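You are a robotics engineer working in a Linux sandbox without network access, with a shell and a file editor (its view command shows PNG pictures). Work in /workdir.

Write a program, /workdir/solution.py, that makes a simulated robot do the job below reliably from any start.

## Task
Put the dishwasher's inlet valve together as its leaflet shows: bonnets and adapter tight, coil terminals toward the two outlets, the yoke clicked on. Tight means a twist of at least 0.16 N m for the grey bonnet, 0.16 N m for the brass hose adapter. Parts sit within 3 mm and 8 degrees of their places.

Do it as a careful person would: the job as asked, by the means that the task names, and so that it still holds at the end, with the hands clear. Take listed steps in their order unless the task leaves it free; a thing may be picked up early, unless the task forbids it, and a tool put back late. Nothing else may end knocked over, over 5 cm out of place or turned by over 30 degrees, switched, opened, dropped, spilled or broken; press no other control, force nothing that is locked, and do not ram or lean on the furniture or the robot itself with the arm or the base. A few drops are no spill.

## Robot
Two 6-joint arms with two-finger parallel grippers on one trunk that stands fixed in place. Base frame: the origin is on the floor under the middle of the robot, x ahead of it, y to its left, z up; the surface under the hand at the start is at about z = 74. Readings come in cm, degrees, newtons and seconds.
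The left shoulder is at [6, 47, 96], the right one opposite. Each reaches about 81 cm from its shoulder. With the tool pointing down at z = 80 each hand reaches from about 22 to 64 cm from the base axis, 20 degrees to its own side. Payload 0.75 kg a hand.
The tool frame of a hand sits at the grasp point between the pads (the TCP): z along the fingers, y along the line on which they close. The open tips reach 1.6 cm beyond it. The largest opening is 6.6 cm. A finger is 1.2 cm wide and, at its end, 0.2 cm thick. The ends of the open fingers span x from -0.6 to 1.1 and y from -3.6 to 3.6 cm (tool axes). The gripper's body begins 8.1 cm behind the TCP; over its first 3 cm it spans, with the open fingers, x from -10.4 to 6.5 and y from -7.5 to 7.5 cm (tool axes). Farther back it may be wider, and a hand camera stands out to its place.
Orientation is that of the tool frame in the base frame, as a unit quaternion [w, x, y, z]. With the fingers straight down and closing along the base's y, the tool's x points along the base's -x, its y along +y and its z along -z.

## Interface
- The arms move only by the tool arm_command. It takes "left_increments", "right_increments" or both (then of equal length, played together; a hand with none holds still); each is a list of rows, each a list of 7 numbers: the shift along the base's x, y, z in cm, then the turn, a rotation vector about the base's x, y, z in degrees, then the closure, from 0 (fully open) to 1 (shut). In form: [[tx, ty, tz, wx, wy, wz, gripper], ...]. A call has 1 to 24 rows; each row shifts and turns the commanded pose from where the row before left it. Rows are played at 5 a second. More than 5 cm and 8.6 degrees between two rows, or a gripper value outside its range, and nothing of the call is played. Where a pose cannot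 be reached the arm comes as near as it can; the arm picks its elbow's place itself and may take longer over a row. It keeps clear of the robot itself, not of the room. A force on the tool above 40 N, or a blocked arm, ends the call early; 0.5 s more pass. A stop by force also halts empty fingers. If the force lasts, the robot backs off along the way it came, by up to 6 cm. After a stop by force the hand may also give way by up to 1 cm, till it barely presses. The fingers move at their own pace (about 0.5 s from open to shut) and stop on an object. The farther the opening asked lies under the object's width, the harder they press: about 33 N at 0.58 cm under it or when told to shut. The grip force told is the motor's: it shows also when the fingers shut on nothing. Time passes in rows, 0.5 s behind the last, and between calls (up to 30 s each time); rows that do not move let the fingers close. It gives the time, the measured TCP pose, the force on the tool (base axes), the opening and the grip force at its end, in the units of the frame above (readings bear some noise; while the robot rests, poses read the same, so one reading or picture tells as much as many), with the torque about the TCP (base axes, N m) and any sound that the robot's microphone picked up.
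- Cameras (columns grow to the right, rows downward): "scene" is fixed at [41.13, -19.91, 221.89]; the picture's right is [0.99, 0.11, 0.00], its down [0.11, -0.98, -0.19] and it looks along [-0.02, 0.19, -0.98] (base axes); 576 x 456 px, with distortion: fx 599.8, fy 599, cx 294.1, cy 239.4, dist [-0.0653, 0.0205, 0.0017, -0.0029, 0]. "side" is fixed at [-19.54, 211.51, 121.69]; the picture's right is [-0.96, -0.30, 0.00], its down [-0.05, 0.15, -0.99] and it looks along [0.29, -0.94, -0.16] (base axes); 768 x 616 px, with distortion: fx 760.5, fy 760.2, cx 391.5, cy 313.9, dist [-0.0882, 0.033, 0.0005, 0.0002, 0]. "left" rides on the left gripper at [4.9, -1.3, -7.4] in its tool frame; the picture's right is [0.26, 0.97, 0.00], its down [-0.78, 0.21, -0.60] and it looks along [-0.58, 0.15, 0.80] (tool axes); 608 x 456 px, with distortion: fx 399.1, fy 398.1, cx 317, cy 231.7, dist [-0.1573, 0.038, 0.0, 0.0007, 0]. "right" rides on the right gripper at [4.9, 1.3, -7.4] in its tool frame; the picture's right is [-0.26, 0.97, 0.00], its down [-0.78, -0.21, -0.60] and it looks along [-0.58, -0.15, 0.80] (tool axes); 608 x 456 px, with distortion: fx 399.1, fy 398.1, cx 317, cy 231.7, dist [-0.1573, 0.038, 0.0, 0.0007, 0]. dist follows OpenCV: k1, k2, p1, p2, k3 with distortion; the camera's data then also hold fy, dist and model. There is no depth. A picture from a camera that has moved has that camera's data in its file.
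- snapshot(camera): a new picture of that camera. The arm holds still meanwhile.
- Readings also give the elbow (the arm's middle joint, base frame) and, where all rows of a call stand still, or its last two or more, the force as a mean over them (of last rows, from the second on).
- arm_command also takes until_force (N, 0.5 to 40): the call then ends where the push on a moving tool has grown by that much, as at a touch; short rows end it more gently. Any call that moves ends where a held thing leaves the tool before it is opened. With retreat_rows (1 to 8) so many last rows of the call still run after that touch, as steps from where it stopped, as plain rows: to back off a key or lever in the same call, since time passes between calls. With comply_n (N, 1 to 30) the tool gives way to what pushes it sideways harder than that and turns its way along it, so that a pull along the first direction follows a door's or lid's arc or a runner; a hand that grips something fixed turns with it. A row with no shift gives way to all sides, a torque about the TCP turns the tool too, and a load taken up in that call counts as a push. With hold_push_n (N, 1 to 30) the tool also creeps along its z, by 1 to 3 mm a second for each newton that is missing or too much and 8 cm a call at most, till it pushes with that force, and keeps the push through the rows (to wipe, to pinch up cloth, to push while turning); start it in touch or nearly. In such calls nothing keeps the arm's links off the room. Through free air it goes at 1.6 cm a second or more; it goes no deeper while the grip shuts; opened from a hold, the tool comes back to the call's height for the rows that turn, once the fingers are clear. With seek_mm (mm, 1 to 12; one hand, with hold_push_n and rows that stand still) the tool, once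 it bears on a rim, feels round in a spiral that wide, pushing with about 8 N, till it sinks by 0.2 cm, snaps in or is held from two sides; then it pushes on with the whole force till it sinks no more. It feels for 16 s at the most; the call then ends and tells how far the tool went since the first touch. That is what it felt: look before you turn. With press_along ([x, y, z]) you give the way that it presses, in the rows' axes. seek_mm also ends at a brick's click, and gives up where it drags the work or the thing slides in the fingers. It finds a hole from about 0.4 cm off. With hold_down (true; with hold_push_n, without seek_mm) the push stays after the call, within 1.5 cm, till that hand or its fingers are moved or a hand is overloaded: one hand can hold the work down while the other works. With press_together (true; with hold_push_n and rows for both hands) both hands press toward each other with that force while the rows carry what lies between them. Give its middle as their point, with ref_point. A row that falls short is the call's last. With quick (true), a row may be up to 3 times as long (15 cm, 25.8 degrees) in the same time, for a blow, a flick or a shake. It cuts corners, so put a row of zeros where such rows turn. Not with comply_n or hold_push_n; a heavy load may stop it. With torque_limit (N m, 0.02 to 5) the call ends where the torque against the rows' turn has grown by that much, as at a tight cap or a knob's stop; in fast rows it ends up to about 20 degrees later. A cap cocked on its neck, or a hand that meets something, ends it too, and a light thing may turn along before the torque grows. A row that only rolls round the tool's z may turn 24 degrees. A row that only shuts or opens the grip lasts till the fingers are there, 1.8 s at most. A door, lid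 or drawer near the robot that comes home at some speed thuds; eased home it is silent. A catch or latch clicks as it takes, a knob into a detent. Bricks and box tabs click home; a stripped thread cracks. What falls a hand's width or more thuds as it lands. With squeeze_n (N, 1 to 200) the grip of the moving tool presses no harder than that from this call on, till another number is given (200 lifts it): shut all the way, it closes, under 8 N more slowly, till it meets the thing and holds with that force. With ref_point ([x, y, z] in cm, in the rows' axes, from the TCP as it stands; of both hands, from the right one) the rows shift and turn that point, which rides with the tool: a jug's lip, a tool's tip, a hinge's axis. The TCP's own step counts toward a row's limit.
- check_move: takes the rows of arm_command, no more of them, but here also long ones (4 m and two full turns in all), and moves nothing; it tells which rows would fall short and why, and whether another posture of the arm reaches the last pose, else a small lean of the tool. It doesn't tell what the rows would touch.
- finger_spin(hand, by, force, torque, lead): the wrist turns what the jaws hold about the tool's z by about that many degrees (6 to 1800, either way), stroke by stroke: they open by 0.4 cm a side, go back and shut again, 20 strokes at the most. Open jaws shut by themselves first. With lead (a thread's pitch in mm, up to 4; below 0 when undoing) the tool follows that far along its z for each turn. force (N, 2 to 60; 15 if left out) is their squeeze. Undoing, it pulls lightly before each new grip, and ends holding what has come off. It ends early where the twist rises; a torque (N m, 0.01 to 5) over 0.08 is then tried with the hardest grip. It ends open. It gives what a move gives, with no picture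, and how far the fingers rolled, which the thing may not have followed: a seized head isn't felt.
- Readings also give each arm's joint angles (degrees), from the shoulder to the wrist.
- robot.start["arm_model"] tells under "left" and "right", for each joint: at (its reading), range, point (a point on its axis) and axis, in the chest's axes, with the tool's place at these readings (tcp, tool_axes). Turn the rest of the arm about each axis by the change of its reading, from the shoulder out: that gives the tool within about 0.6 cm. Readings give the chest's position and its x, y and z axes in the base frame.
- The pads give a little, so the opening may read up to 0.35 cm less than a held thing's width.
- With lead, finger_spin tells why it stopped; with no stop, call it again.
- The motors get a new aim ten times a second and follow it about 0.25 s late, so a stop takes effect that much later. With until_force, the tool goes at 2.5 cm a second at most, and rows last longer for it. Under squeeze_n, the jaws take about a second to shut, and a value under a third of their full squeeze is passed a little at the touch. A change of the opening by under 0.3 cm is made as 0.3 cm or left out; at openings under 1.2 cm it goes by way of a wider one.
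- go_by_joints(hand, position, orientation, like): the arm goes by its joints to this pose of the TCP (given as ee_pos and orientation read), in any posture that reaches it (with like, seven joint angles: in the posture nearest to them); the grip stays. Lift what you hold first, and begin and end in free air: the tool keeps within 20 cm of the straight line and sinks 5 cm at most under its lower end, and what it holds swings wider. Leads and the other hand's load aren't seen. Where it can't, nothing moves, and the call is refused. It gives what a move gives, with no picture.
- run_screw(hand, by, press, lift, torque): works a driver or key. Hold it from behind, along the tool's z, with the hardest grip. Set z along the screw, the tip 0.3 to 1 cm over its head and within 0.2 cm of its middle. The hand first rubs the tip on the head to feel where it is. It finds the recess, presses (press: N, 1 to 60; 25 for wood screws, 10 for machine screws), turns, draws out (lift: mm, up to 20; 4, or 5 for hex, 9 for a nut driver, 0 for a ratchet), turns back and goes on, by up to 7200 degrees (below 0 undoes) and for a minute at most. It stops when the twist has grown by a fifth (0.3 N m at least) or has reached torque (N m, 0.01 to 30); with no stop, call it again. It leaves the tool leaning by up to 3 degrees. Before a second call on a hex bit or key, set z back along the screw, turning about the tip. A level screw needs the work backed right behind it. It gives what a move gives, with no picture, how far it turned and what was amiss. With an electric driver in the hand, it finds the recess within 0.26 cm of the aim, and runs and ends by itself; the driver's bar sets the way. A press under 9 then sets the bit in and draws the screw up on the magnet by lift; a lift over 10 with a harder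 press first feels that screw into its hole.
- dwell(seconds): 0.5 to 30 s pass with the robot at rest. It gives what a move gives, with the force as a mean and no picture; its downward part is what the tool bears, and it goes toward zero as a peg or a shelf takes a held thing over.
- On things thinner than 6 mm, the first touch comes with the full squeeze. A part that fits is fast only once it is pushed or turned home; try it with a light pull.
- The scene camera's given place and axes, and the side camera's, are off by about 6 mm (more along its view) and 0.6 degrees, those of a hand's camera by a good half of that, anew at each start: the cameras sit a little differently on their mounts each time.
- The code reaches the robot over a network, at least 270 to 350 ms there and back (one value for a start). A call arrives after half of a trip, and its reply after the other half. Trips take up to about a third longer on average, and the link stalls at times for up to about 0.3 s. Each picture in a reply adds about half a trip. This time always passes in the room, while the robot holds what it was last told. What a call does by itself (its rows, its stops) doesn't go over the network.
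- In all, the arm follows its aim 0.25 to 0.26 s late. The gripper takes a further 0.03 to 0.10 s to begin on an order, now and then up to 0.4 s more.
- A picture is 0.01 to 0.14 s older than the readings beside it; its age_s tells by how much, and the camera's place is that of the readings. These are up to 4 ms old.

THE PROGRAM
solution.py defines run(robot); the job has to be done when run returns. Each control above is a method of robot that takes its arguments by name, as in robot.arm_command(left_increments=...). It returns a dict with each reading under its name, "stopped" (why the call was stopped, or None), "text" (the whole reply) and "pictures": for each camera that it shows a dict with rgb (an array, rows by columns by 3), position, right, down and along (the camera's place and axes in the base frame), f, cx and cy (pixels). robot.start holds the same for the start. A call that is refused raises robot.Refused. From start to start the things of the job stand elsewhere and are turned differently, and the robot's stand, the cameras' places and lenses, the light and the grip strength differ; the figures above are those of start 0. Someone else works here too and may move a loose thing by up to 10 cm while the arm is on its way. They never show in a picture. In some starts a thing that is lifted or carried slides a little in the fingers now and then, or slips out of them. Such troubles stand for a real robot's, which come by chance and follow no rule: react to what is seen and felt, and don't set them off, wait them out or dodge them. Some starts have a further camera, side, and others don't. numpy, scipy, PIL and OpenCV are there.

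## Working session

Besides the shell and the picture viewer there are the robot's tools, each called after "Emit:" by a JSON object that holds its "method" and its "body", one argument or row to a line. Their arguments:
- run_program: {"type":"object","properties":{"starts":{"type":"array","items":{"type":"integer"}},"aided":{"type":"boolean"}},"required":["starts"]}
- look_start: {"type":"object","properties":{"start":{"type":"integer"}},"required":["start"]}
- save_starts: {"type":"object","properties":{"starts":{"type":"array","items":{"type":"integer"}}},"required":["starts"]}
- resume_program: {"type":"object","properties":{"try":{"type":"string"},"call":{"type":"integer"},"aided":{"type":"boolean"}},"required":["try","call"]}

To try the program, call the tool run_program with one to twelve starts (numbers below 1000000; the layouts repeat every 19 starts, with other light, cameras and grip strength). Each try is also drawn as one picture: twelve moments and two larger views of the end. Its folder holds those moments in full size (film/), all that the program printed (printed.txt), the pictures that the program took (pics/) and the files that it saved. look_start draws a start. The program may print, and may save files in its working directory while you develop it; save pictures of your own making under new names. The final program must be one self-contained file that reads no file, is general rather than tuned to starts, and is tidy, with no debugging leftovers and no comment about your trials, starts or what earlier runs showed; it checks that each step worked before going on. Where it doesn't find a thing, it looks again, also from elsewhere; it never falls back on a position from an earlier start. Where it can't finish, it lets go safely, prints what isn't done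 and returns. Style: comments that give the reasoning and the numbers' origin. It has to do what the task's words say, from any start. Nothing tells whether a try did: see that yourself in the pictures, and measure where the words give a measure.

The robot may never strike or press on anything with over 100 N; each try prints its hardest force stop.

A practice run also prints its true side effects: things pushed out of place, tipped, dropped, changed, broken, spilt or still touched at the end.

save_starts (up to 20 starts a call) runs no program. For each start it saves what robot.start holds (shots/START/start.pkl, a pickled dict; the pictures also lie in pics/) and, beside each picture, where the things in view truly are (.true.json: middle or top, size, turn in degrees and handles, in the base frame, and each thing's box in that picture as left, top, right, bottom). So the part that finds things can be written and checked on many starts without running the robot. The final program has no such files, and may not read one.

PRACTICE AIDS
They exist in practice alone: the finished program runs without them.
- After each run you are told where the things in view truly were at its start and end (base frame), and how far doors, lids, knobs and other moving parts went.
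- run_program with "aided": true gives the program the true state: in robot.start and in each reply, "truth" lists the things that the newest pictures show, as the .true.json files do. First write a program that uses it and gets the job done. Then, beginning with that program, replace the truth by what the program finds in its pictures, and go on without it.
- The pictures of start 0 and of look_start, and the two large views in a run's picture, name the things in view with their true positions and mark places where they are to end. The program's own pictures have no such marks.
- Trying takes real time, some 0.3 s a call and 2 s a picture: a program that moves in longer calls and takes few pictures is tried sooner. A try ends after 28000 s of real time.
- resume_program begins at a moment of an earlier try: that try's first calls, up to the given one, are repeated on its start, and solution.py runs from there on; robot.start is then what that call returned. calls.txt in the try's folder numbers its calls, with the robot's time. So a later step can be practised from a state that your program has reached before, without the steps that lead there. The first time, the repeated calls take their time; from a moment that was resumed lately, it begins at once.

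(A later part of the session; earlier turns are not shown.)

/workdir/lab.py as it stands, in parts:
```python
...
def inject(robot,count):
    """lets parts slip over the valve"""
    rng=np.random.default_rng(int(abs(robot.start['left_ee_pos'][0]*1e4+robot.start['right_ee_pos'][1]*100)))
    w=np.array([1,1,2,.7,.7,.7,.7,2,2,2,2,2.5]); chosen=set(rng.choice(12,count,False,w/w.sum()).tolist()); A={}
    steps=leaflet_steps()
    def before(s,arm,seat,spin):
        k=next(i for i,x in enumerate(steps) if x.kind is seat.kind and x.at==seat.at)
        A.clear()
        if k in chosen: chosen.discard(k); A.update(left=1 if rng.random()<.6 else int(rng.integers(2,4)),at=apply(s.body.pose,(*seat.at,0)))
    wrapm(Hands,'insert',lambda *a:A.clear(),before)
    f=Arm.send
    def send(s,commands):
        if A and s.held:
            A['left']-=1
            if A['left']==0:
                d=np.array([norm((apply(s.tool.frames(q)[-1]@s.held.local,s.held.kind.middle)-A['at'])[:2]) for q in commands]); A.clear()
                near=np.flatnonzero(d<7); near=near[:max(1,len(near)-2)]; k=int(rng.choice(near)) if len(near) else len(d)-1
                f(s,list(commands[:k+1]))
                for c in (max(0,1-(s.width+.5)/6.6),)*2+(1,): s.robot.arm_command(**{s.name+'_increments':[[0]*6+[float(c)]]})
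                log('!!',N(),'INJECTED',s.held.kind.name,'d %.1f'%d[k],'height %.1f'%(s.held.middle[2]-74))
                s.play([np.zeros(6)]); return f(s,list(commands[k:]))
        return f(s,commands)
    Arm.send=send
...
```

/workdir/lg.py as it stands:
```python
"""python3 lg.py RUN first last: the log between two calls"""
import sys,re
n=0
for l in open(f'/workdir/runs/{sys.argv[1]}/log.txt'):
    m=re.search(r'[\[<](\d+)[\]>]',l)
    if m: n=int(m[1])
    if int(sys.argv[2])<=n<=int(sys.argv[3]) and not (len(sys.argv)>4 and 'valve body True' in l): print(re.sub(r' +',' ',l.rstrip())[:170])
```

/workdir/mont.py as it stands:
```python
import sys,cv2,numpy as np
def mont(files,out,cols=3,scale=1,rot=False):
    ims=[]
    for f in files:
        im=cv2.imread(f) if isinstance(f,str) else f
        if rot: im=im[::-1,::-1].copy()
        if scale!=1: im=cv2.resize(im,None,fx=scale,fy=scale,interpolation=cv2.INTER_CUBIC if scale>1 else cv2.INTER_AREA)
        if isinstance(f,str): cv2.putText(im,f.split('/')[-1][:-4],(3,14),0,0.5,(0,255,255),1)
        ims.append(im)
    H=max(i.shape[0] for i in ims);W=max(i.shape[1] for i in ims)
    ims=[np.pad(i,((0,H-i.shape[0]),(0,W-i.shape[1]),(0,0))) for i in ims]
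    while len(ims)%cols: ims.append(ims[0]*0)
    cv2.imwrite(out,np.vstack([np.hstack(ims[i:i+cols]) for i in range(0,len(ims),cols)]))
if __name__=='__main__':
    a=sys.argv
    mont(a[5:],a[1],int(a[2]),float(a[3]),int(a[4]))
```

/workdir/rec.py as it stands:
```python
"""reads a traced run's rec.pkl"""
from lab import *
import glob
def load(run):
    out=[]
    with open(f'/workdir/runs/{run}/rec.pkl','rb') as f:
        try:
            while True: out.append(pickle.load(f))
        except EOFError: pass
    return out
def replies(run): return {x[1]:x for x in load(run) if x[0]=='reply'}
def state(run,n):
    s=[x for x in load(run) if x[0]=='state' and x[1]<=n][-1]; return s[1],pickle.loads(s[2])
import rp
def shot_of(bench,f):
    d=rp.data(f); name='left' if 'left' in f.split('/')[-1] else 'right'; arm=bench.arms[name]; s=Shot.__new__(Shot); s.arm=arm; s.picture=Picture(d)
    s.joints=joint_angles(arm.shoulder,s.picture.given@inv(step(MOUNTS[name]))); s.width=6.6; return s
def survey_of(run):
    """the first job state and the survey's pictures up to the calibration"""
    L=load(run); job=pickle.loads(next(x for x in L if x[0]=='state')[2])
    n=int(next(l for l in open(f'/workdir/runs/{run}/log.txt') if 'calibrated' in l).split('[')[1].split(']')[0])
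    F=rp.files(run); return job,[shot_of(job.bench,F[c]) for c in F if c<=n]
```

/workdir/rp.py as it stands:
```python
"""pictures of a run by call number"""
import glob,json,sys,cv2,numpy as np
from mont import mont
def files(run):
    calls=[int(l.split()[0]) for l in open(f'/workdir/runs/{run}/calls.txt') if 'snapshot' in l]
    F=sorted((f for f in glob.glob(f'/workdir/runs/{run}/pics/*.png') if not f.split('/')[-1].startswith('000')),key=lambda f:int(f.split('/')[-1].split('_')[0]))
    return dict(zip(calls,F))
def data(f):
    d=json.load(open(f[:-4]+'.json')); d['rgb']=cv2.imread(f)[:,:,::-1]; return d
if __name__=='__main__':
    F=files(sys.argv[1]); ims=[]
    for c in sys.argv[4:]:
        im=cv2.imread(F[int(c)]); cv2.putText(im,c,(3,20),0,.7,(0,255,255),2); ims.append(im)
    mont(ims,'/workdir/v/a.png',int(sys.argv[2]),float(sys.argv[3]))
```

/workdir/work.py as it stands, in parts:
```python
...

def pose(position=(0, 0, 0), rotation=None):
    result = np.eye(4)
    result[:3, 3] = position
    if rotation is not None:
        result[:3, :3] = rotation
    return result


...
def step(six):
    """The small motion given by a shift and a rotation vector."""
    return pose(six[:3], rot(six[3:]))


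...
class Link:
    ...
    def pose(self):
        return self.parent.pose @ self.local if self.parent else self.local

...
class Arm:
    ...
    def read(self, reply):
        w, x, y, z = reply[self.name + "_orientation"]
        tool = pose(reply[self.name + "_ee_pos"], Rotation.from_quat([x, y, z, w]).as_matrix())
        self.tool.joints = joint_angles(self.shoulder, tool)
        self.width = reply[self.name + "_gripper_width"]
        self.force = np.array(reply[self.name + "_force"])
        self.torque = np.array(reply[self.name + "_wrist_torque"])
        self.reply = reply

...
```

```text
truly, at the start (base frame, cm): inlet valve body middle [43.6, 8.6, 76.5], turned 156.0 degrees; red diaphragm middle [35.6, 25.2, 74.8], turned -120.0 degrees; steel plunger middle [51.7, -5.8, 76.0], turned 138.0 degrees; blue coil middle [52.7, -12.2, 75.5], turned 99.0 degrees; red diaphragm middle [59.5, 18.4, 74.8], turned -119.0 degrees; steel plunger middle [61.9, 7.1, 76.0], turned 36.0 degrees; orange coil middle [41.8, -10.5, 75.5], turned -18.0 degrees; green flow restrictor middle [36.5, -19.6, 74.6], turned 162.0 degrees; yellow strainer middle [33.7, -9.9, 75.0], turned 102.0 degrees; grey bonnet middle [44.0, 29.3, 75.7], turned 96.0 degrees; grey bonnet middle [59.4, 12.5, 75.7], turned -172.0 degrees; black yoke middle [63.9, -12.9, 75.0], turned 80.0 degrees; brass hose adapter middle [59.0, -23.2, 75.9], turned 28.0 degrees; brown starter box right front ear middle [34.7, -31.7, 74.1], turned to -0.0 degrees (shut 90.0, open 0.0); brown starter box inner wall middle [46.1, -26.8, 74.1], turned to 0.0 degrees (shut 90.0, open 0.0); brown starter box wall top middle [46.1, -29.3, 74.1], turned to -0.0 degrees (shut 90.0, open 0.0)
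truly, at the end (base frame, cm): inlet valve body middle [42.4, 11.7, 76.5], turned 168.0 degrees; red diaphragm middle [45.6, 12.4, 77.6], turned -125.0 degrees; steel plunger middle [45.6, 12.4, 79.6], turned -161.0 degrees; blue coil middle [45.7, 13.1, 80.1], turned 167.0 degrees; red diaphragm middle [39.7, 13.6, 77.6], turned 149.0 degrees; steel plunger middle [39.7, 13.7, 79.6], turned -173.0 degrees; orange coil middle [39.8, 14.5, 80.1], turned 172.0 degrees; green flow restrictor middle [41.5, 7.6, 77.2], turned -73.0 degrees; yellow strainer middle [41.6, 7.7, 78.9], turned 124.0 degrees; grey bonnet middle [45.6, 12.3, 79.6], turned -156.0 degrees; grey bonnet middle [39.7, 13.6, 79.6], turned -153.0 degrees; black yoke middle [42.6, 13.0, 82.6], turned 169.0 degrees; brass hose adapter middle [41.5, 7.7, 79.9], turned -130.0 degrees; brown starter box right back ear middle [34.7, -50.7, 74.1], turned to 0.0 degrees (shut 90.0, open 0.0); brown starter box right side middle [34.7, -41.3, 74.1], turned to 0.0 degrees (shut 90.0, open 0.0); brown starter box right lid wing middle [35.7, -59.9, 74.1], turned to 0.0 degrees (shut 90.0, open 0.0)
truly, parts that move: brown starter box right front ear turns from 90 (shut) to 0 (open) degrees: -0 at the start, -0 to -0 on the way, -0 at the end; brown starter box inner wall turns from 90 (shut) to 0 (open) degrees: 0 at the start, 0 to 0 on the way, 0 at the end; brown starter box wall top turns from 90 (shut) to 0 (open) degrees: -0 at the start, -0 to -0 on the way, -0 at the end; brown starter box right back ear turns from 90 (shut) to 0 (open) degrees: 0 at the start, 0 to 0 on the way, 0 at the end; brown starter box right side turns from 90 (shut) to 0 (open) degrees: 0 at the start, 0 to 0 on the way,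 0 at the end; brown starter box right lid wing turns from 90 (shut) to 0 (open) degrees: 0 at the start, 0 to 0 on the way, 0 at the end; brown starter box front wall turns from 90 (shut) to 0 (open) degrees: -0 at the start, -0 to -0 on the way, -0 at the end; brown starter box left front ear turns from 90 (shut) to 0 (open) degrees: -0 at the start, -0 to -0 on the way, -0 at the end
[137] Setback: the restrictor isn't where it should be.
[417] Setback: the plunger isn't where it should be.
[560] Setback: the plunger isn't where it should be.
[690] Setback: the plunger isn't where it should be.
[702] Setback: the plunger doesn't sit well.
[717] Setback: the left hand is too far off to take aim.
[1202] The valve is put together.
calls 1202 pics 314 t 3628.1 cpu 153 MB 276

start 70: the program ran to its end; ended at 2844 s after 961 calls; force stops 1, the hardest at 40 N; side effects: none; picture: runs/052_start70/film.png
truly, at the start (base frame, cm): inlet valve body middle [44.9, 6.5, 76.5], turned 179.0 degrees; red diaphragm middle [40.7, -5.9, 74.8], turned 140.0 degrees; steel plunger middle [57.5, -4.8, 76.0], turned -153.0 degrees; blue coil middle [39.0, -16.3, 75.5], turned 47.0 degrees; red diaphragm middle [27.1, 3.5, 74.8], turned 29.0 degrees; steel plunger middle [28.9, 17.5, 76.0], turned 175.0 degrees; orange coil middle [48.5, -5.6, 75.5], turned -117.0 degrees; green flow restrictor middle [49.8, 15.7, 74.6], turned 0.0 degrees; yellow strainer middle [35.1, -1.3, 75.0], turned -77.0 degrees; grey bonnet middle [59.0, 15.6, 75.7], turned 7.0 degrees; grey bonnet middle [29.9, 25.3, 75.7], turned 86.0 degrees; black yoke middle [48.8, -16.5, 75.0], turned 130.0 degrees; brass hose adapter middle [30.5, -24.9, 75.9], turned -64.0 degrees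; brown starter box inner wall middle [41.1, -31.8, 74.1], turned to 0.0 degrees (shut 90.0, open 0.0); plunger block middle [45.6, 22.6, 74.8], turned -67.0 degrees; brown starter box wall top middle [41.1, -34.3, 74.1], turned to -0.0 degrees (shut 90.0, open 0.0)
truly, at the end (base frame, cm): inlet valve body middle [38.4, 10.2, 76.5], turned 152.0 degrees; red diaphragm middle [36.4, 12.9, 77.6], turned 139.0 degrees; steel plunger middle [36.4, 12.8, 79.6], turned -87.0 degrees; blue coil middle [42.0, 10.7, 80.1], turned 153.0 degrees; red diaphragm middle [41.7, 10.0, 77.6], turned 10.0 degrees; steel plunger middle [41.7, 10.0, 79.6], turned 160.0 degrees; orange coil middle [36.7, 13.4, 80.1], turned 152.0 degrees; green flow restrictor middle [36.5, 6.7, 77.2], turned -39.0 degrees; yellow strainer middle [36.5, 6.7, 78.9], turned -92.0 degrees; grey bonnet middle [36.4, 12.8, 79.6], turned 36.0 degrees; grey bonnet middle [41.7, 10.0, 79.6], turned 54.0 degrees; black yoke middle [39.0, 11.4, 82.6], turned -28.0 degrees; brass hose adapter middle [36.5, 6.7, 79.9], turned 105.0 degrees; brown starter box right side middle [29.7, -46.3, 74.1], turned to 0.0 degrees (shut 90.0, open 0.0); brown starter box right back ear middle [29.7, -55.7, 74.1], turned to 0.0 degrees (shut 90.0, open 0.0); brown starter box middle [41.1, -46.3, 74.1], turned -180.0 degrees
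truly, parts that move: brown starter box inner wall turns from 90 (shut) to 0 (open) degrees: 0 at the start, 0 to 0 on the way, 0 at the end; brown starter box wall top turns from 90 (shut) to 0 (open) degrees: -0 at the start, -0 to -0 on the way, -0 at the end; brown starter box right front ear turns from 90 (shut) to 0 (open) degrees: -0 at the start, -0 to -0 on the way, -0 at the end; brown starter box right side turns from 90 (shut) to 0 (open) degrees: 0 at the start, 0 to 0 on the way, 0 at the end; brown starter box right back ear turns from 90 (shut) to 0 (open) degrees: 0 at the start, 0 to 0 on the way, 0 at the end; brown starter box front wall turns from 90 (shut) to 0 (open) degrees: -0 at the start, -0 to -0 on the way, -0 at the end; brown starter box left front ear turns from 90 (shut) to 0 (open) degrees: -0 at the start, -0 to -0 on the way, -0 at the end
[847] Setback: the orange coil isn't where it should be.
[961] The valve is put together.
calls 961 pics 242 t 2843.4 cpu 107 MB 269

start 71: the program ran to its end; ended at 2776 s after 913 calls; force stops 0; side effects: none; picture: runs/052_start71/film.png
truly, at the start (base frame, cm): inlet valve body middle [48.2, 15.4, 76.5], turned -169.0 degrees; red diaphragm middle [49.8, 37.0, 74.8], turned 12.0 degrees; steel plunger middle [37.7, -2.6, 76.0], turned 15.0 degrees; blue coil middle [55.6, 1.5, 75.5], turned -81.0 degrees; red diaphragm middle [44.4, 36.3, 74.8], turned -68.0 degrees; steel plunger middle [32.1, 34.3, 76.0], turned 85.0 degrees; orange coil middle [63.8, 11.3, 75.5], turned 29.0 degrees; green flow restrictor middle [55.0, -15.3, 74.6], turned 133.0 degrees; yellow strainer middle [44.4, 31.4, 75.0], turned 68.0 degrees; grey bonnet middle [45.6, -2.1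, 75.7], turned -46.0 degrees; grey bonnet middle [68.6, 36.4, 75.7], turned 119.0 degrees; black yoke middle [31.8, -14.2, 75.0], turned 95.0 degrees; brass hose adapter middle [59.2, -5.6, 75.9], turned -63.0 degrees; plunger block middle [54.2, 28.8, 74.8], turned -73.0 degrees; brown starter box inner wall middle [46.1, -21.8, 74.1], turned to 0.0 degrees (shut 90.0, open 0.0); brown starter box right front ear middle [34.7, -26.6, 74.1], turned to -0.0 degrees (shut 90.0, open 0.0)
truly, at the end (base frame, cm): inlet valve body middle [46.5, 18.4, 76.5], turned -173.0 degrees; red diaphragm middle [49.4, 20.0, 77.6], turned -20.0 degrees; steel plunger middle [43.4, 19.4, 79.6], turned -98.0 degrees; blue coil middle [49.2, 20.8, 80.1], turned -174.0 degrees; red diaphragm middle [43.4, 19.3, 77.6], turned -91.0 degrees; steel plunger middle [49.4, 20.1, 79.6], turned 41.0 degrees; orange coil middle [43.3, 20.1, 80.1], turned -174.0 degrees; green flow restrictor middle [47.0, 14.3, 77.2], turned -31.0 degrees; yellow strainer middle [47.0, 14.4, 78.9], turned 29.0 degrees; grey bonnet middle [43.4, 19.4, 79.6], turned 123.0 degrees; grey bonnet middle [49.3, 20.0, 79.6], turned 167.0 degrees; black yoke middle [46.4, 19.7, 82.6], turned 7.0 degrees; brass hose adapter middle [47.0, 14.3, 79.9], turned 128.0 degrees; brown starter box right back ear middle [34.7, -45.7, 74.1], turned to 0.0 degrees (shut 90.0, open 0.0); brown starter box right lid wing middle [35.7, -54.9, 74.1], turned to 0.0 degrees (shut 90.0, open 0.0); brown starter box right side middle [34.7, -36.3, 74.1], turned to 0.0 degrees (shut 90.0, open 0.0)
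truly, parts that move: brown starter box inner wall turns from 90 (shut) to 0 (open) degrees: 0 at the start, 0 to 0 on the way, 0 at the end; brown starter box right front ear turns from 90 (shut) to 0 (open) degrees: -0 at the start, -0 to -0 on the way, -0 at the end; brown starter box wall top turns from 90 (shut) to 0 (open) degrees: -0 at the start, -0 to -0 on the way, -0 at the end; brown starter box right back ear turns from 90 (shut) to 0 (open) degrees: 0 at the start, 0 to 0 on the way, 0 at the end; brown starter box right lid wing turns from 90 (shut) to 0 (open) degrees: 0 at the start, 0 to 0 on the way, 0 at the end; brown starter box right side turns from 90 (shut) to 0 (open) degrees: 0 at the start, 0 to 0 on the way, 0 at the end; brown starter box left front ear turns from 90 (shut) to 0 (open) degrees: -0 at the start, -0 to -0 on the way, -0 at the end; brown starter box front wall turns from 90 (shut) to 0 (open) degrees: -0 at the start, -0 to -0 on the way, -0 at the end
[913] The valve is put together.
calls 913 pics 221 t 2775.4 cpu 81 MB 280
```

```bash
cd /workdir; python3 lg.py 052_start66 255 372 x | cut -c1-150 | head -70
```

```text
 [255] aimed [0. 0.1 1.2]
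 [256] restrictor True s0.82v0.95 d [-0. 0. 0.] err[ 2. -8.3 0.5] tilt 0/1
 [260] aimed [ 0.4 -0.4 1.2]
 [261] restrictor True s0.84v0.95 d [ 0. -0. 0.] err[ 1.7 -7.2 0.8] tilt 0/1
 [265] aimed [-0.2 0.5 0.7]
 [266] restrictor True s0.82v0.95 d [ 0. -0. -0.] err[ 2.3 -7.7 1.1] tilt 0/1
 [267] down 1.0 [ 1.4 -0.8 8.3] F [-1.2 2.5 9.8] true [0.04 4.84 5.6 ] t0 y84 body[43.7, 16.0] 67.0
 [268] restrictor True s0.81v0.94 d [-0. 0. 0.] err[ 1.7 -7.9 0.9] tilt 1/0
 [270] restrictor True s0.82v0.94 d [ 0. -0. 0.1] err[ 1.9 -7.9 0.9] tilt 1/1
 [275] aimed [-0.2 0.2 1. ]
 [276] restrictor True s0.82v0.95 d [-0. 0. 0.] err[ 1.6 -7.9 0.4] tilt 0/1
 [281] aimed [ 0.6 -0.2 -0.8]
 [282] restrictor True s0.83v0.95 d [-0. 0. 0.] err[ 1.8 -7.6 0.7] tilt 0/1
 [287] aimed [-1.1 0.4 0.1]
 [288] restrictor True s0.85v0.95 d [-0. 0. 0.] err[ 1.8 -7.7 0.5] tilt 0/1
 [290] aimed [ 0.4 -0.1 -0.5]
 [291] restrictor True s0.82v0.95 d [0. 0. 0.] err[ 1.4 -7.6 1. ] tilt 0/0
 [295] aimed [-0.3 0.3 -1.4]
 [296] restrictor True s0.83v0.95 d [-0. 0. 0.] err[ 1.8 -8. 0.1] tilt 0/1
 [300] aimed [-0.4 -0.6 0.7]
 [301] restrictor True s0.83v0.95 d [ 0. -0. 0.] err[ 1.9 -7.9 0. ] tilt 0/1
 [302] down 1.0 [ 2. -2. 8.6] F [-0.5 1. 8.2] true [-0.05 4.8 5.7 ] t1 y84 body[43.7, 16.0] 67.0
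 [303] restrictor True s0.83v0.95 d [ 0. -0. 0.] err[ 1.9 -8.2 -0. ] tilt 1/1
 [305] restrictor True s0.81v0.94 d [ 0.1 -0.1 0. ] err[ 1.5 -8.3 -0.1] tilt 1/1
 [309] aimed [-0.3 0.2 0.3]
 [310] restrictor True s0.83v0.95 d [-0. 0. 0.1] err[ 1.2 -7.5 0.9] tilt 0/1
 [315] aimed [0.3 0.4 0.8]
 [316] restrictor True s0.82v0.94 d [-0. 0. 0.] err[ 1.9 -8.4 0.3] tilt 0/1
 [319] aimed [ 0.1 -0.1 -1.4]
 [320] restrictor True s0.81v0.94 d [-0. 0. 0.] err[ 2. -7.9 0.2] tilt 0/1
 [325] aimed [-0.3 0.7 -0.4]
 [326] restrictor True s0.83v0.94 d [0. 0. 0.] err[ 1.6 -8.2 0.8] tilt 0/1
 [331] aimed [ 1.3 -0.5 -0.2]
 [332] restrictor True s0.80v0.94 d [0. 0. 0.] err[ 2.2 -8.2 0. ] tilt 0/1
 [335] aimed [ 0.5 -0.5 0.3]
 [336] restrictor True s0.81v0.94 d [0. 0. 0.] err[ 1.3 -8.4 0.5] tilt 0/1
 [337] down 1.0 [ 1.3 -1.1 8.7] F [-3. 2.1 10.3] true [-0. 4.93 5.6 ] t0 y84 body[43.7, 16.0] 67.0
 [338] restrictor True s0.84v0.94 d [-0. 0. 0.] err[ 2.4 -8.1 0.9] tilt 1/0
 [340] restrictor True s0.84v0.94 d [-0. 0. 0.2] err[ 1.7 -8.2 0.9] tilt 1/0
 [345] aimed [1. 0.3 0. ]
 [346] restrictor True s0.84v0.94 d [-0. 0. 0.1] err[ 1.9 -7.4 0.1] tilt 0/1
 [349] aimed [0.3 0.3 0.8]
 [350] restrictor True s0.84v0.94 d [-0. 0. 0.] err[ 2.1 -8.4 0.3] tilt 0/1
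 [352] aimed [-0.5 0.2 -0. ]
 [353] restrictor True s0.83v0.94 d [-0. 0. 0.] err[ 1.4 -8.2 0.3] tilt 1/1
 [355] aimed [-0.5 -0.3 0.4]
 [356] restrictor True s0.82v0.94 d [-0. 0. 0.] err[ 1.2 -7.8 0.9] tilt 1/1
 [359] aimed [-0.4 -0.4 0.1]
 [360] restrictor True s0.84v0.94 d [-0. 0. 0.] err[ 1.4 -8. 0.3] tilt 0/1
 [363] aimed [ 0.4 -0.5 0.1]
 [364] restrictor True s0.84v0.95 d [ 0. -0. -0.] err[ 2. -7.9 0.8] tilt 0/1
 [365] down 1.0 [ 3.2 -2.3 8.8] F [-0.3 -0.1 10.7] true [-0.07 4.58 5.7 ] t1 y84 body[43.6, 16.1] 67.0
 [366] restrictor True s0.83v0.95 d [-0. 0. 0.] err[ 1.6 -7.9 0.2] tilt 0/0
 [368] restrictor True s0.82v0.95 d [ 0. -0. 0.1] err[ 1.5 -8.4 0.7] tilt 0/0
!! [368] Setback: the restrictor didn't enter its seat.
 [369] restrictor True s0.82v0.95 d [-0. 0. 0.] err[ 1.8 -8.5 0.9] tilt 1/0
 [369] to insert
 [371] restrictor True s0.82v0.95 d [ 0. -0. -0.] err[ 2.3 -8.6 0.4] tilt 0/1
```

```bash
cd /workdir; python3 lg.py 052_start66 0 258 | cut -c1-160 | grep -v 'aimed\|out of reach' | awk 'NR<=200' | tail -90
```

```text
 [67] calibrated [52.36 15.14 76.65] err[-6.5 -4.6 -0. ] tilt 0/0 [ 0.3 -1.4 0.1 -3.8 -1.2 0.9] [ 0.3 0.8 -0.6 -2.9 1.4 1.1]
 [69] find orange coil True [47.06 -7.71 75.51] err[-5.3 -8.1 0.1] tilt 0/0
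 [71] find blue coil True [ 62.79 -11.17 75.5 ] err[-0.3 -8.7 -0. ] tilt 0/0
 [73] find adapter True [ 42.19 -14.7 75.93] err[-0.1 -7. 0. ] tilt 0/0
 [76] find strainer True [43.23 25.42 75.01] err[ 2.3 -6.8 -0.3] tilt 0/0
 [79] find restrictor True [38.43 -7.87 74.69] err[-0.7 -6.7 0.5] tilt 0/0
 [82] find diaphragm True [48.38 25.32 74.88] err[ 0.8 -7.8 0. ] tilt 0/0
 [84] find diaphragm True [50.2 31.11 74.88] err[ 2. -7.9 0. ] tilt 0/0
 [86] find plunger block True [36.29 28.53 74.83] err[ 1.9 -6.7 0.1] tilt 0/0
 [88] find yoke True [53.75 1.13 74.95] err[ 0.5 -7.7 -0. ] tilt 0/0
 [94] find bonnet True [62.03 38.13 75.76] err[ 2.1 -8.3 0.5] tilt 107/107
 [100] find bonnet True [60.42 27.32 75.77] err[ 1.8 -7.1 0.6] tilt 107/107
 [102] find plunger True [41.54 11.04 75.96] err[ 1.4 -6.6 -0.4] tilt 0/0
 [104] find plunger True [34.29 8.43 76. ] err[-0.1 -5.7 -0. ] tilt 0/0
 [104] to grip plunger left at [41.54 11.04 75.97] tilt 0 pitch 0
 [108] plunger True s0.70v1.00 d [-0.1 0. -0. ] err[ 1.3 -6.6 -0.4] tilt 0/0
 [113] plunger True s0.67v1.00 d [0. 0. 0.] err[ 1.4 -6.6 -0.3] tilt 0/0
 [116] plunger True s0.69v1.00 d [0. 0. 0.] err[ 1.4 -6.6 -0.3] tilt 0/0
 [119] plunger True s0.60v1.00 s0.67v1.00 d [ 0. -0. 0.] err[ 1.4 -6.6 -0.3] tilt 0/0
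 [123] plunger True s0.68v1.00 d [ 0. -0. 0.] err[ 1.4 -6.6 -0.3] tilt 0/0
 [126] plunger True s0.72v1.00 d [ 0. -0. 0.] err[ 1.5 -6.6 -0.3] tilt 0/0
 [129] plunger True s0.65v1.00 d [ 0. -0. 0.] err[ 1.5 -6.6 -0.3] tilt 0/0
 [130] bear 0.33 F [ 1. -1.3 1.9]
 [131] down 2.8 [-1.7 1. -0.1] F [-0.3 0.3 1.4]
 [132] shut 1.1
 [132] gripped plunger left tilt 0 pitch 0 w 1.1/1.19 at [41.65 10.94 77.53] q [-46. 45. 78. 4. 59. -1.]
 [134] plunger True s0.69v0.95 d [0. 0.1 0.6] err[ 3.3 -7.9 -4.5] tilt 1/0
 [134] to set down
 [136] plunger True s0.66v0.95 d [-0.1 -0. -0. ] err[ 1.9 -8.1 -4.4] tilt 1/0
 [142] plunger True s0.74v0.95 d [-0.1 -0. 0.1] err[ 2.4 -8.4 -3.9] tilt 0/1
 [148] plunger True s0.71v0.95 d [-0.1 -0. 0.1] err[ 2.6 -7.7 -4.2] tilt 0/1
 [152] plunger True s0.71v0.95 d [-0. -0. 0.1] err[ 2.5 -8.1 -4. ] tilt 0/1
 [155] plunger True s0.70v0.95 d [-0. -0. 0.] err[ 2. -8.3 -4.4] tilt 0/1
 [158] plunger True s0.69v0.95 d [-0. -0. 0.1] err[ 1.9 -7.8 -4.3] tilt 0/1
 [161] plunger True s0.69v0.95 d [-0. -0. 0.] err[ 1.7 -8.6 -3.4] tilt 0/1
 [162] bear 0.65 F [ 0.9 -0.9 1.5]
 [163] down 0.8 [-1. 0.4 1.2] F [-0.6 2. -0.1] true [-13.03 15.78 2. ] t0 y118 body[53.0, 15.6] 82.0
 [168] plunger True s0.59v1.00 s0.62v1.00 d [ 0.1 -0.1 -0. ] err[ 0. -6.7 -0. ] tilt 1/0
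 [168] set down [35.75 4.91 84.02]
 [168] to grip valve body left at [53.11 14.82 76.65] tilt 0 pitch 0
 [171] valve body True s0.81v2.78 d [-0.1 -0.3 -0. ] err[ 0.9 -8.2 -0. ] tilt 0/0
 [175] valve body True s0.82v2.54 d [-0. -0. -0.] err[ 0.9 -8.2 -0. ] tilt 0/0
 [179] valve body True s0.83v2.56 d [-0. -0. -0.] err[ 0.9 -8.2 -0. ] tilt 0/0
 [182] valve body True s0.82v2.56 d [ 0. -0. -0.] err[ 0.9 -8.2 -0. ] tilt 0/0
 [186] valve body True s0.81v2.52 d [-0. -0. -0.] err[ 0.9 -8.2 -0. ] tilt 0/0
 [192] valve body True s0.83v2.55 d [ 0. -0. -0.] err[ 0.9 -8.2 -0. ] tilt 0/0
 [195] valve body True s0.81v2.54 d [-0. -0. -0.] err[ 0.9 -8.3 -0. ] tilt 0/0
 [196] bear 0.45 F [ 1.2 -0.3 2.4]
 [197] down 2.4 [-2. 3.2 -2.4] F [ 1.1 0. -0.5]
 [200] shut 2.49
 [200] gripped valve body left tilt 0 pitch 0 w 2.49/2.66 at [49.08 15.01 79.09] q [-37. 49. 66. 4. 66. 61.]
 [206] valve body True s0.87v3.48 d [-0.1 1. -0. ] err[ 1. -7.2 -0. ] tilt 0/0
 [206] slid body [45.04 14.74 74. ] wanted [45.04 14.76 74. ] yaw off 0
 [206] to grip restrictor left at [38.41 -7.84 74.7 ] tilt 15 pitch 15
 [209] restrictor True s0.97v1.00 d [ 1.7 -1.6 0.2] err[ 0.7 -7.9 0.7] tilt 0/0
 [213] restrictor True s0.94v1.00 d [-0.1 0. -0. ] err[ 0.6 -7.9 0.7] tilt 0/0
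 [217] restrictor True s0.95v1.00 d [-0.1 0.1 -0. ] err[ 0.6 -7.8 0.7] tilt 0/0
 [220] restrictor True s0.96v1.00 d [-0. 0. 0.] err[ 0.6 -7.8 0.7] tilt 0/0
 [225] restrictor True s0.95v1.00 d [ 0. -0. 0.] err[ 0.6 -7.8 0.8] tilt 0/0
 [228] restrictor True s0.94v1.00 d [-0. 0. 0.] err[ 0.6 -7.7 0.8] tilt 0/0
 [231] restrictor True s0.95v1.00 d [ 0. 0. -0.] err[ 0.6 -7.7 0.8] tilt 0/0
 [232] bear 0.58 F [0.3 0.7 2.1]
 [233] down 1.2 [-0.4 -0.5 -1.9] F [ 4.2 -6.2 -0.7]
 [234] shut 1.83
 [234] gripped restrictor left tilt 15 pitch 15 w 1.83/1.9 at [38.41 -7.87 76.18] q [-59. 65. 41. 1. 60. 9.]
 [236] restrictor True s0.84v0.95 d [-2.2 2.4 3.2] err[ 0.4 -8.4 0.2] tilt 1/1
 [236] to insert
 [238] valve body True s0.81v2.60 d [ 0.5 -0.1 0. ] err[ 1.2 -8. 0. ] tilt 0/0
 [238] restrictor True s0.83v0.95 d [-0.3 0.1 -1. ] err[ 2.4 -8. 0.5] tilt 1/1
 [244] valve body True s0.82v1.80 d [ 0.2 -0.1 -0. ] err[ 1.4 -8.1 0. ] tilt 0/0
 [244] restrictor True s0.81v0.95 d [-0.1 0. 0. ] err[ 1.6 -8.3 1.1] tilt 0/1
 [248] valve body True s0.81v1.82 d [ 0.1 0. -0. ] err[ 1.4 -8.1 0. ] tilt 0/0
 [248] restrictor True s0.83v0.95 d [-0. 0. 0.] err[ 1.9 -8.2 0.6] tilt 0/1
 [252] valve body True s0.82v1.81 d [ 0. 0. -0.] err[ 1.5 -8. 0. ] tilt 0/0
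 [252] restrictor True s0.82v0.95 d [-0. -0. 0.] err[ 1.8 -7.3 0.3] tilt 0/1
 [256] valve body True s0.81v1.85 d [ 0. -0. -0.] err[ 1.5 -8.1 0. ] tilt 0/0
 [256] restrictor True s0.82v0.95 d [-0. 0. 0.] err[ 2. -8.3 0.5] tilt 0/1
```

```bash
cd /workdir; cat > t.py <<'EOF'
from rec import *
run='052_start66'; R=replies(run)
for c in (265,266,267,268,301,302,303):
    r=R[c][4]; print(c,R[c][2],[(x['name'][:12],x['centre'],x['yaw'],x['tilt']) for x in r.get('truth',[]) if 'restr' in x['name'] or 'body' in x['name']], r.get('left_ee_pos'))
EOF
python3 t.py; rm -f v/a.png; python3 rp.py 052_start66 2 1 236 266 268 303
```

```text
265 arm_command [('inlet valve ', [43.7, 16.0, 76.5], 67.0, 0), ('green flow r', [40.3, 17.5, 79.9], 151.0, 1)] [40.34, 17.6, 81.01]
266 snapshot [('inlet valve ', [43.7, 16.0, 76.5], 67.0, 0), ('green flow r', [40.3, 17.5, 79.8], 151.0, 1)] None
267 arm_command [('inlet valve ', [43.7, 16.0, 76.5], 67.0, 0), ('green flow r', [40.5, 17.4, 79.6], 151.0, 0)] [40.47, 17.47, 80.77]
268 snapshot [('inlet valve ', [43.7, 16.0, 76.5], 67.0, 0), ('green flow r', [40.5, 17.4, 79.6], 151.0, 0)] None
301 snapshot [('inlet valve ', [43.7, 16.0, 76.5], 67.0, 0), ('green flow r', [40.3, 17.4, 79.9], 151.0, 1)] None
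302 arm_command [('inlet valve ', [43.7, 16.0, 76.5], 67.0, 0), ('green flow r', [40.5, 17.3, 79.7], 151.0, 1)] [40.55, 17.35, 80.77]
303 snapshot [('inlet valve ', [43.7, 16.0, 76.5], 67.0, 0), ('green flow r', [40.5, 17.3, 79.7], 151.0, 1)] None
```

View /workdir/v/a.png

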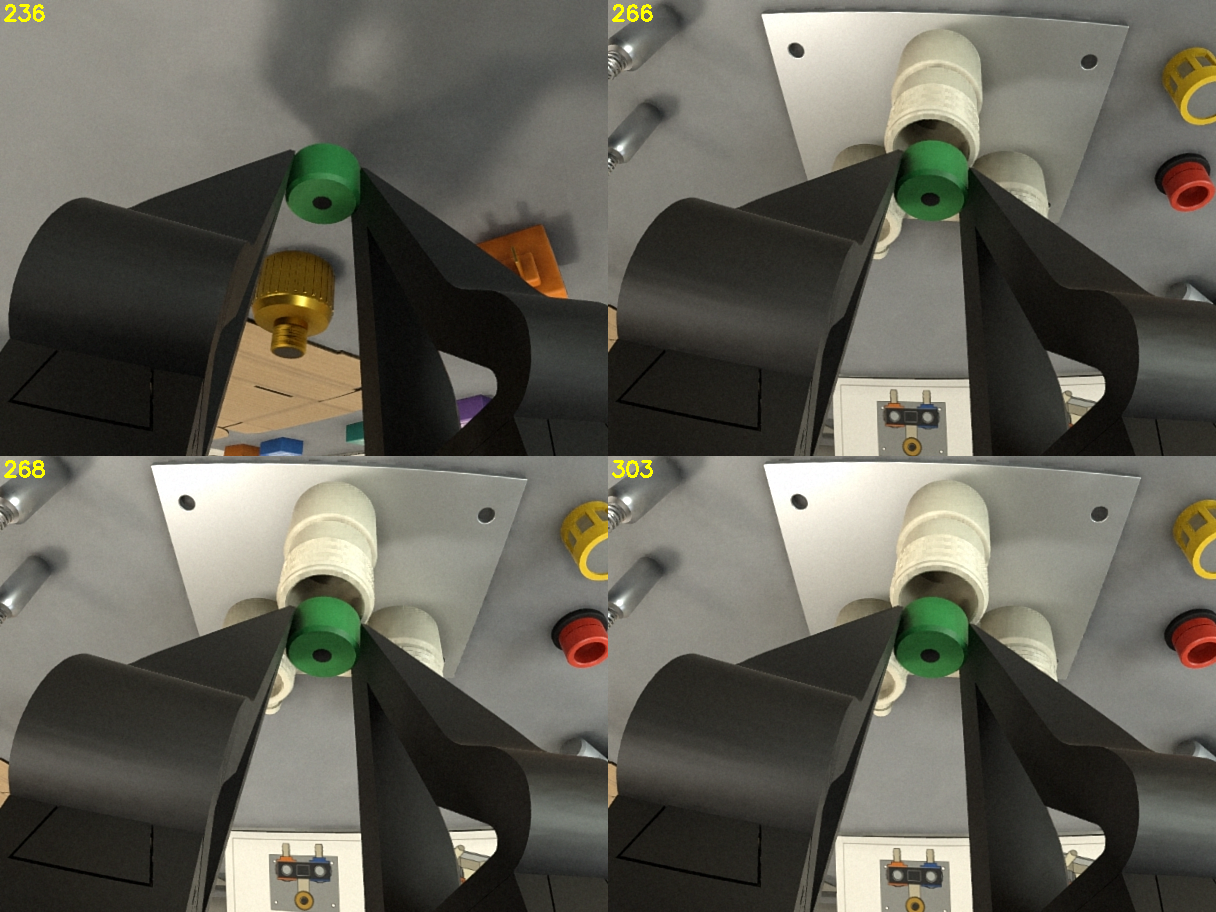

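```bash
cd /workdir; cat > t.py <<'EOF'
from rec import *
import os
for run in sorted(r for r in os.listdir('runs') if r[:3] in ('052',)):
    R=replies(run); D={'left':[],'right':[]}
    for c in sorted(R):
        if R[c][2]=='snapshot' and c-1 in R and 'left_ee_pos' in R[c-1][4]:
            name=R[c][3]['camera']; p=R[c][4]['pictures'][name]; r=R[c-1][4]
            w,x,y,z=r[name+'_orientation']; tool=pose(r[name+'_ee_pos'],Rotation.from_quat([x,y,z,w]).as_matrix())
            cam=pose(p['position'],Rotation.from_matrix(np.c_[p['right'],p['down'],p['along']]).as_matrix())
            D[name].append(six(inv(tool)@cam@inv(step(MOUNTS[name]))))
    print(run,*(f'{n[0]} {np.median(d,0)} sd {np.std(d,0)[:3].max():.2f}' for n,d in D.items()))
print([k for k in R[c-1][4]]); print([ (k) for k in next(v for v in R.values() if v[2]=='snapshot')[4]])
EOF
python3 t.py
```

```text
052_start44 l [ 0.03 -0.   -0.   -0.01  0.04 -0.01] sd 0.05 r [-0.    0.01 -0.    0.03 -0.02 -0.05] sd 0.03
052_start45 l [ 0.    0.03  0.    0.01  0.01 -0.04] sd 0.07 r [-0.03  0.01 -0.    0.05 -0.01 -0.08] sd 0.04
052_start60 l [-0.03 -0.02  0.    0.03  0.02 -0.06] sd 0.05 r [-0.01  0.01  0.01  0.04  0.04 -0.09] sd 0.03
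052_start63 l [-0.04 -0.03 -0.    0.03 -0.04 -0.11] sd 0.04 r [-0.01  0.01 -0.    0.04 -0.01 -0.14] sd 0.03
052_start64 l [-0.02 -0.01  0.    0.03  0.01 -0.1 ] sd 0.05 r [-0.01  0.01  0.02  0.07 -0.01 -0.13] sd 0.03
052_start65 l [ 0.14 -0.08  0.1   0.03 -0.02  0.02] sd 0.04 r [-0.01  0.01 -0.01  0.01  0.01 -0.02] sd 0.03
052_start66 l [-0.28  0.13  0.43 -0.01  0.06 -0.02] sd 0.04 r [ 0.    0.01  0.01  0.02 -0.02 -0.01] sd 0.04
052_start67 l [ 0.03  0.   -0.01 -0.01 -0.01 -0.02] sd 0.05 r [ 0.   -0.01 -0.    0.04 -0.05 -0.07] sd 0.04
052_start68 l [-0.15  0.02  0.16  0.02 -0.01  0.01] sd 0.05 r [ 0.01  0.01 -0.    0.08 -0.03 -0.05] sd 0.02
052_start69 l [-0.   -0.06 -0.01  0.   -0.01  0.05] sd 0.06 r [-0.01 -0.01  0.01  0.04 -0.03  0.01] sd 0.04
052_start70 l [ 0.02  0.   -0.01 -0.    0.07  0.07] sd 0.06 r [ 0.01  0.   -0.01 -0.03 -0.02  0.06] sd 0.03
052_start71 l [-0.05 -0.03  0.    0.02  0.01  0.09] sd 0.05 r [-0.    0.    0.01  0.04 -0.02  0.06] sd 0.03
['stopped', 'text', 'taken', 'truth', 'pictures']
['stopped', 'text', 'taken', 'truth', 'pictures']
```

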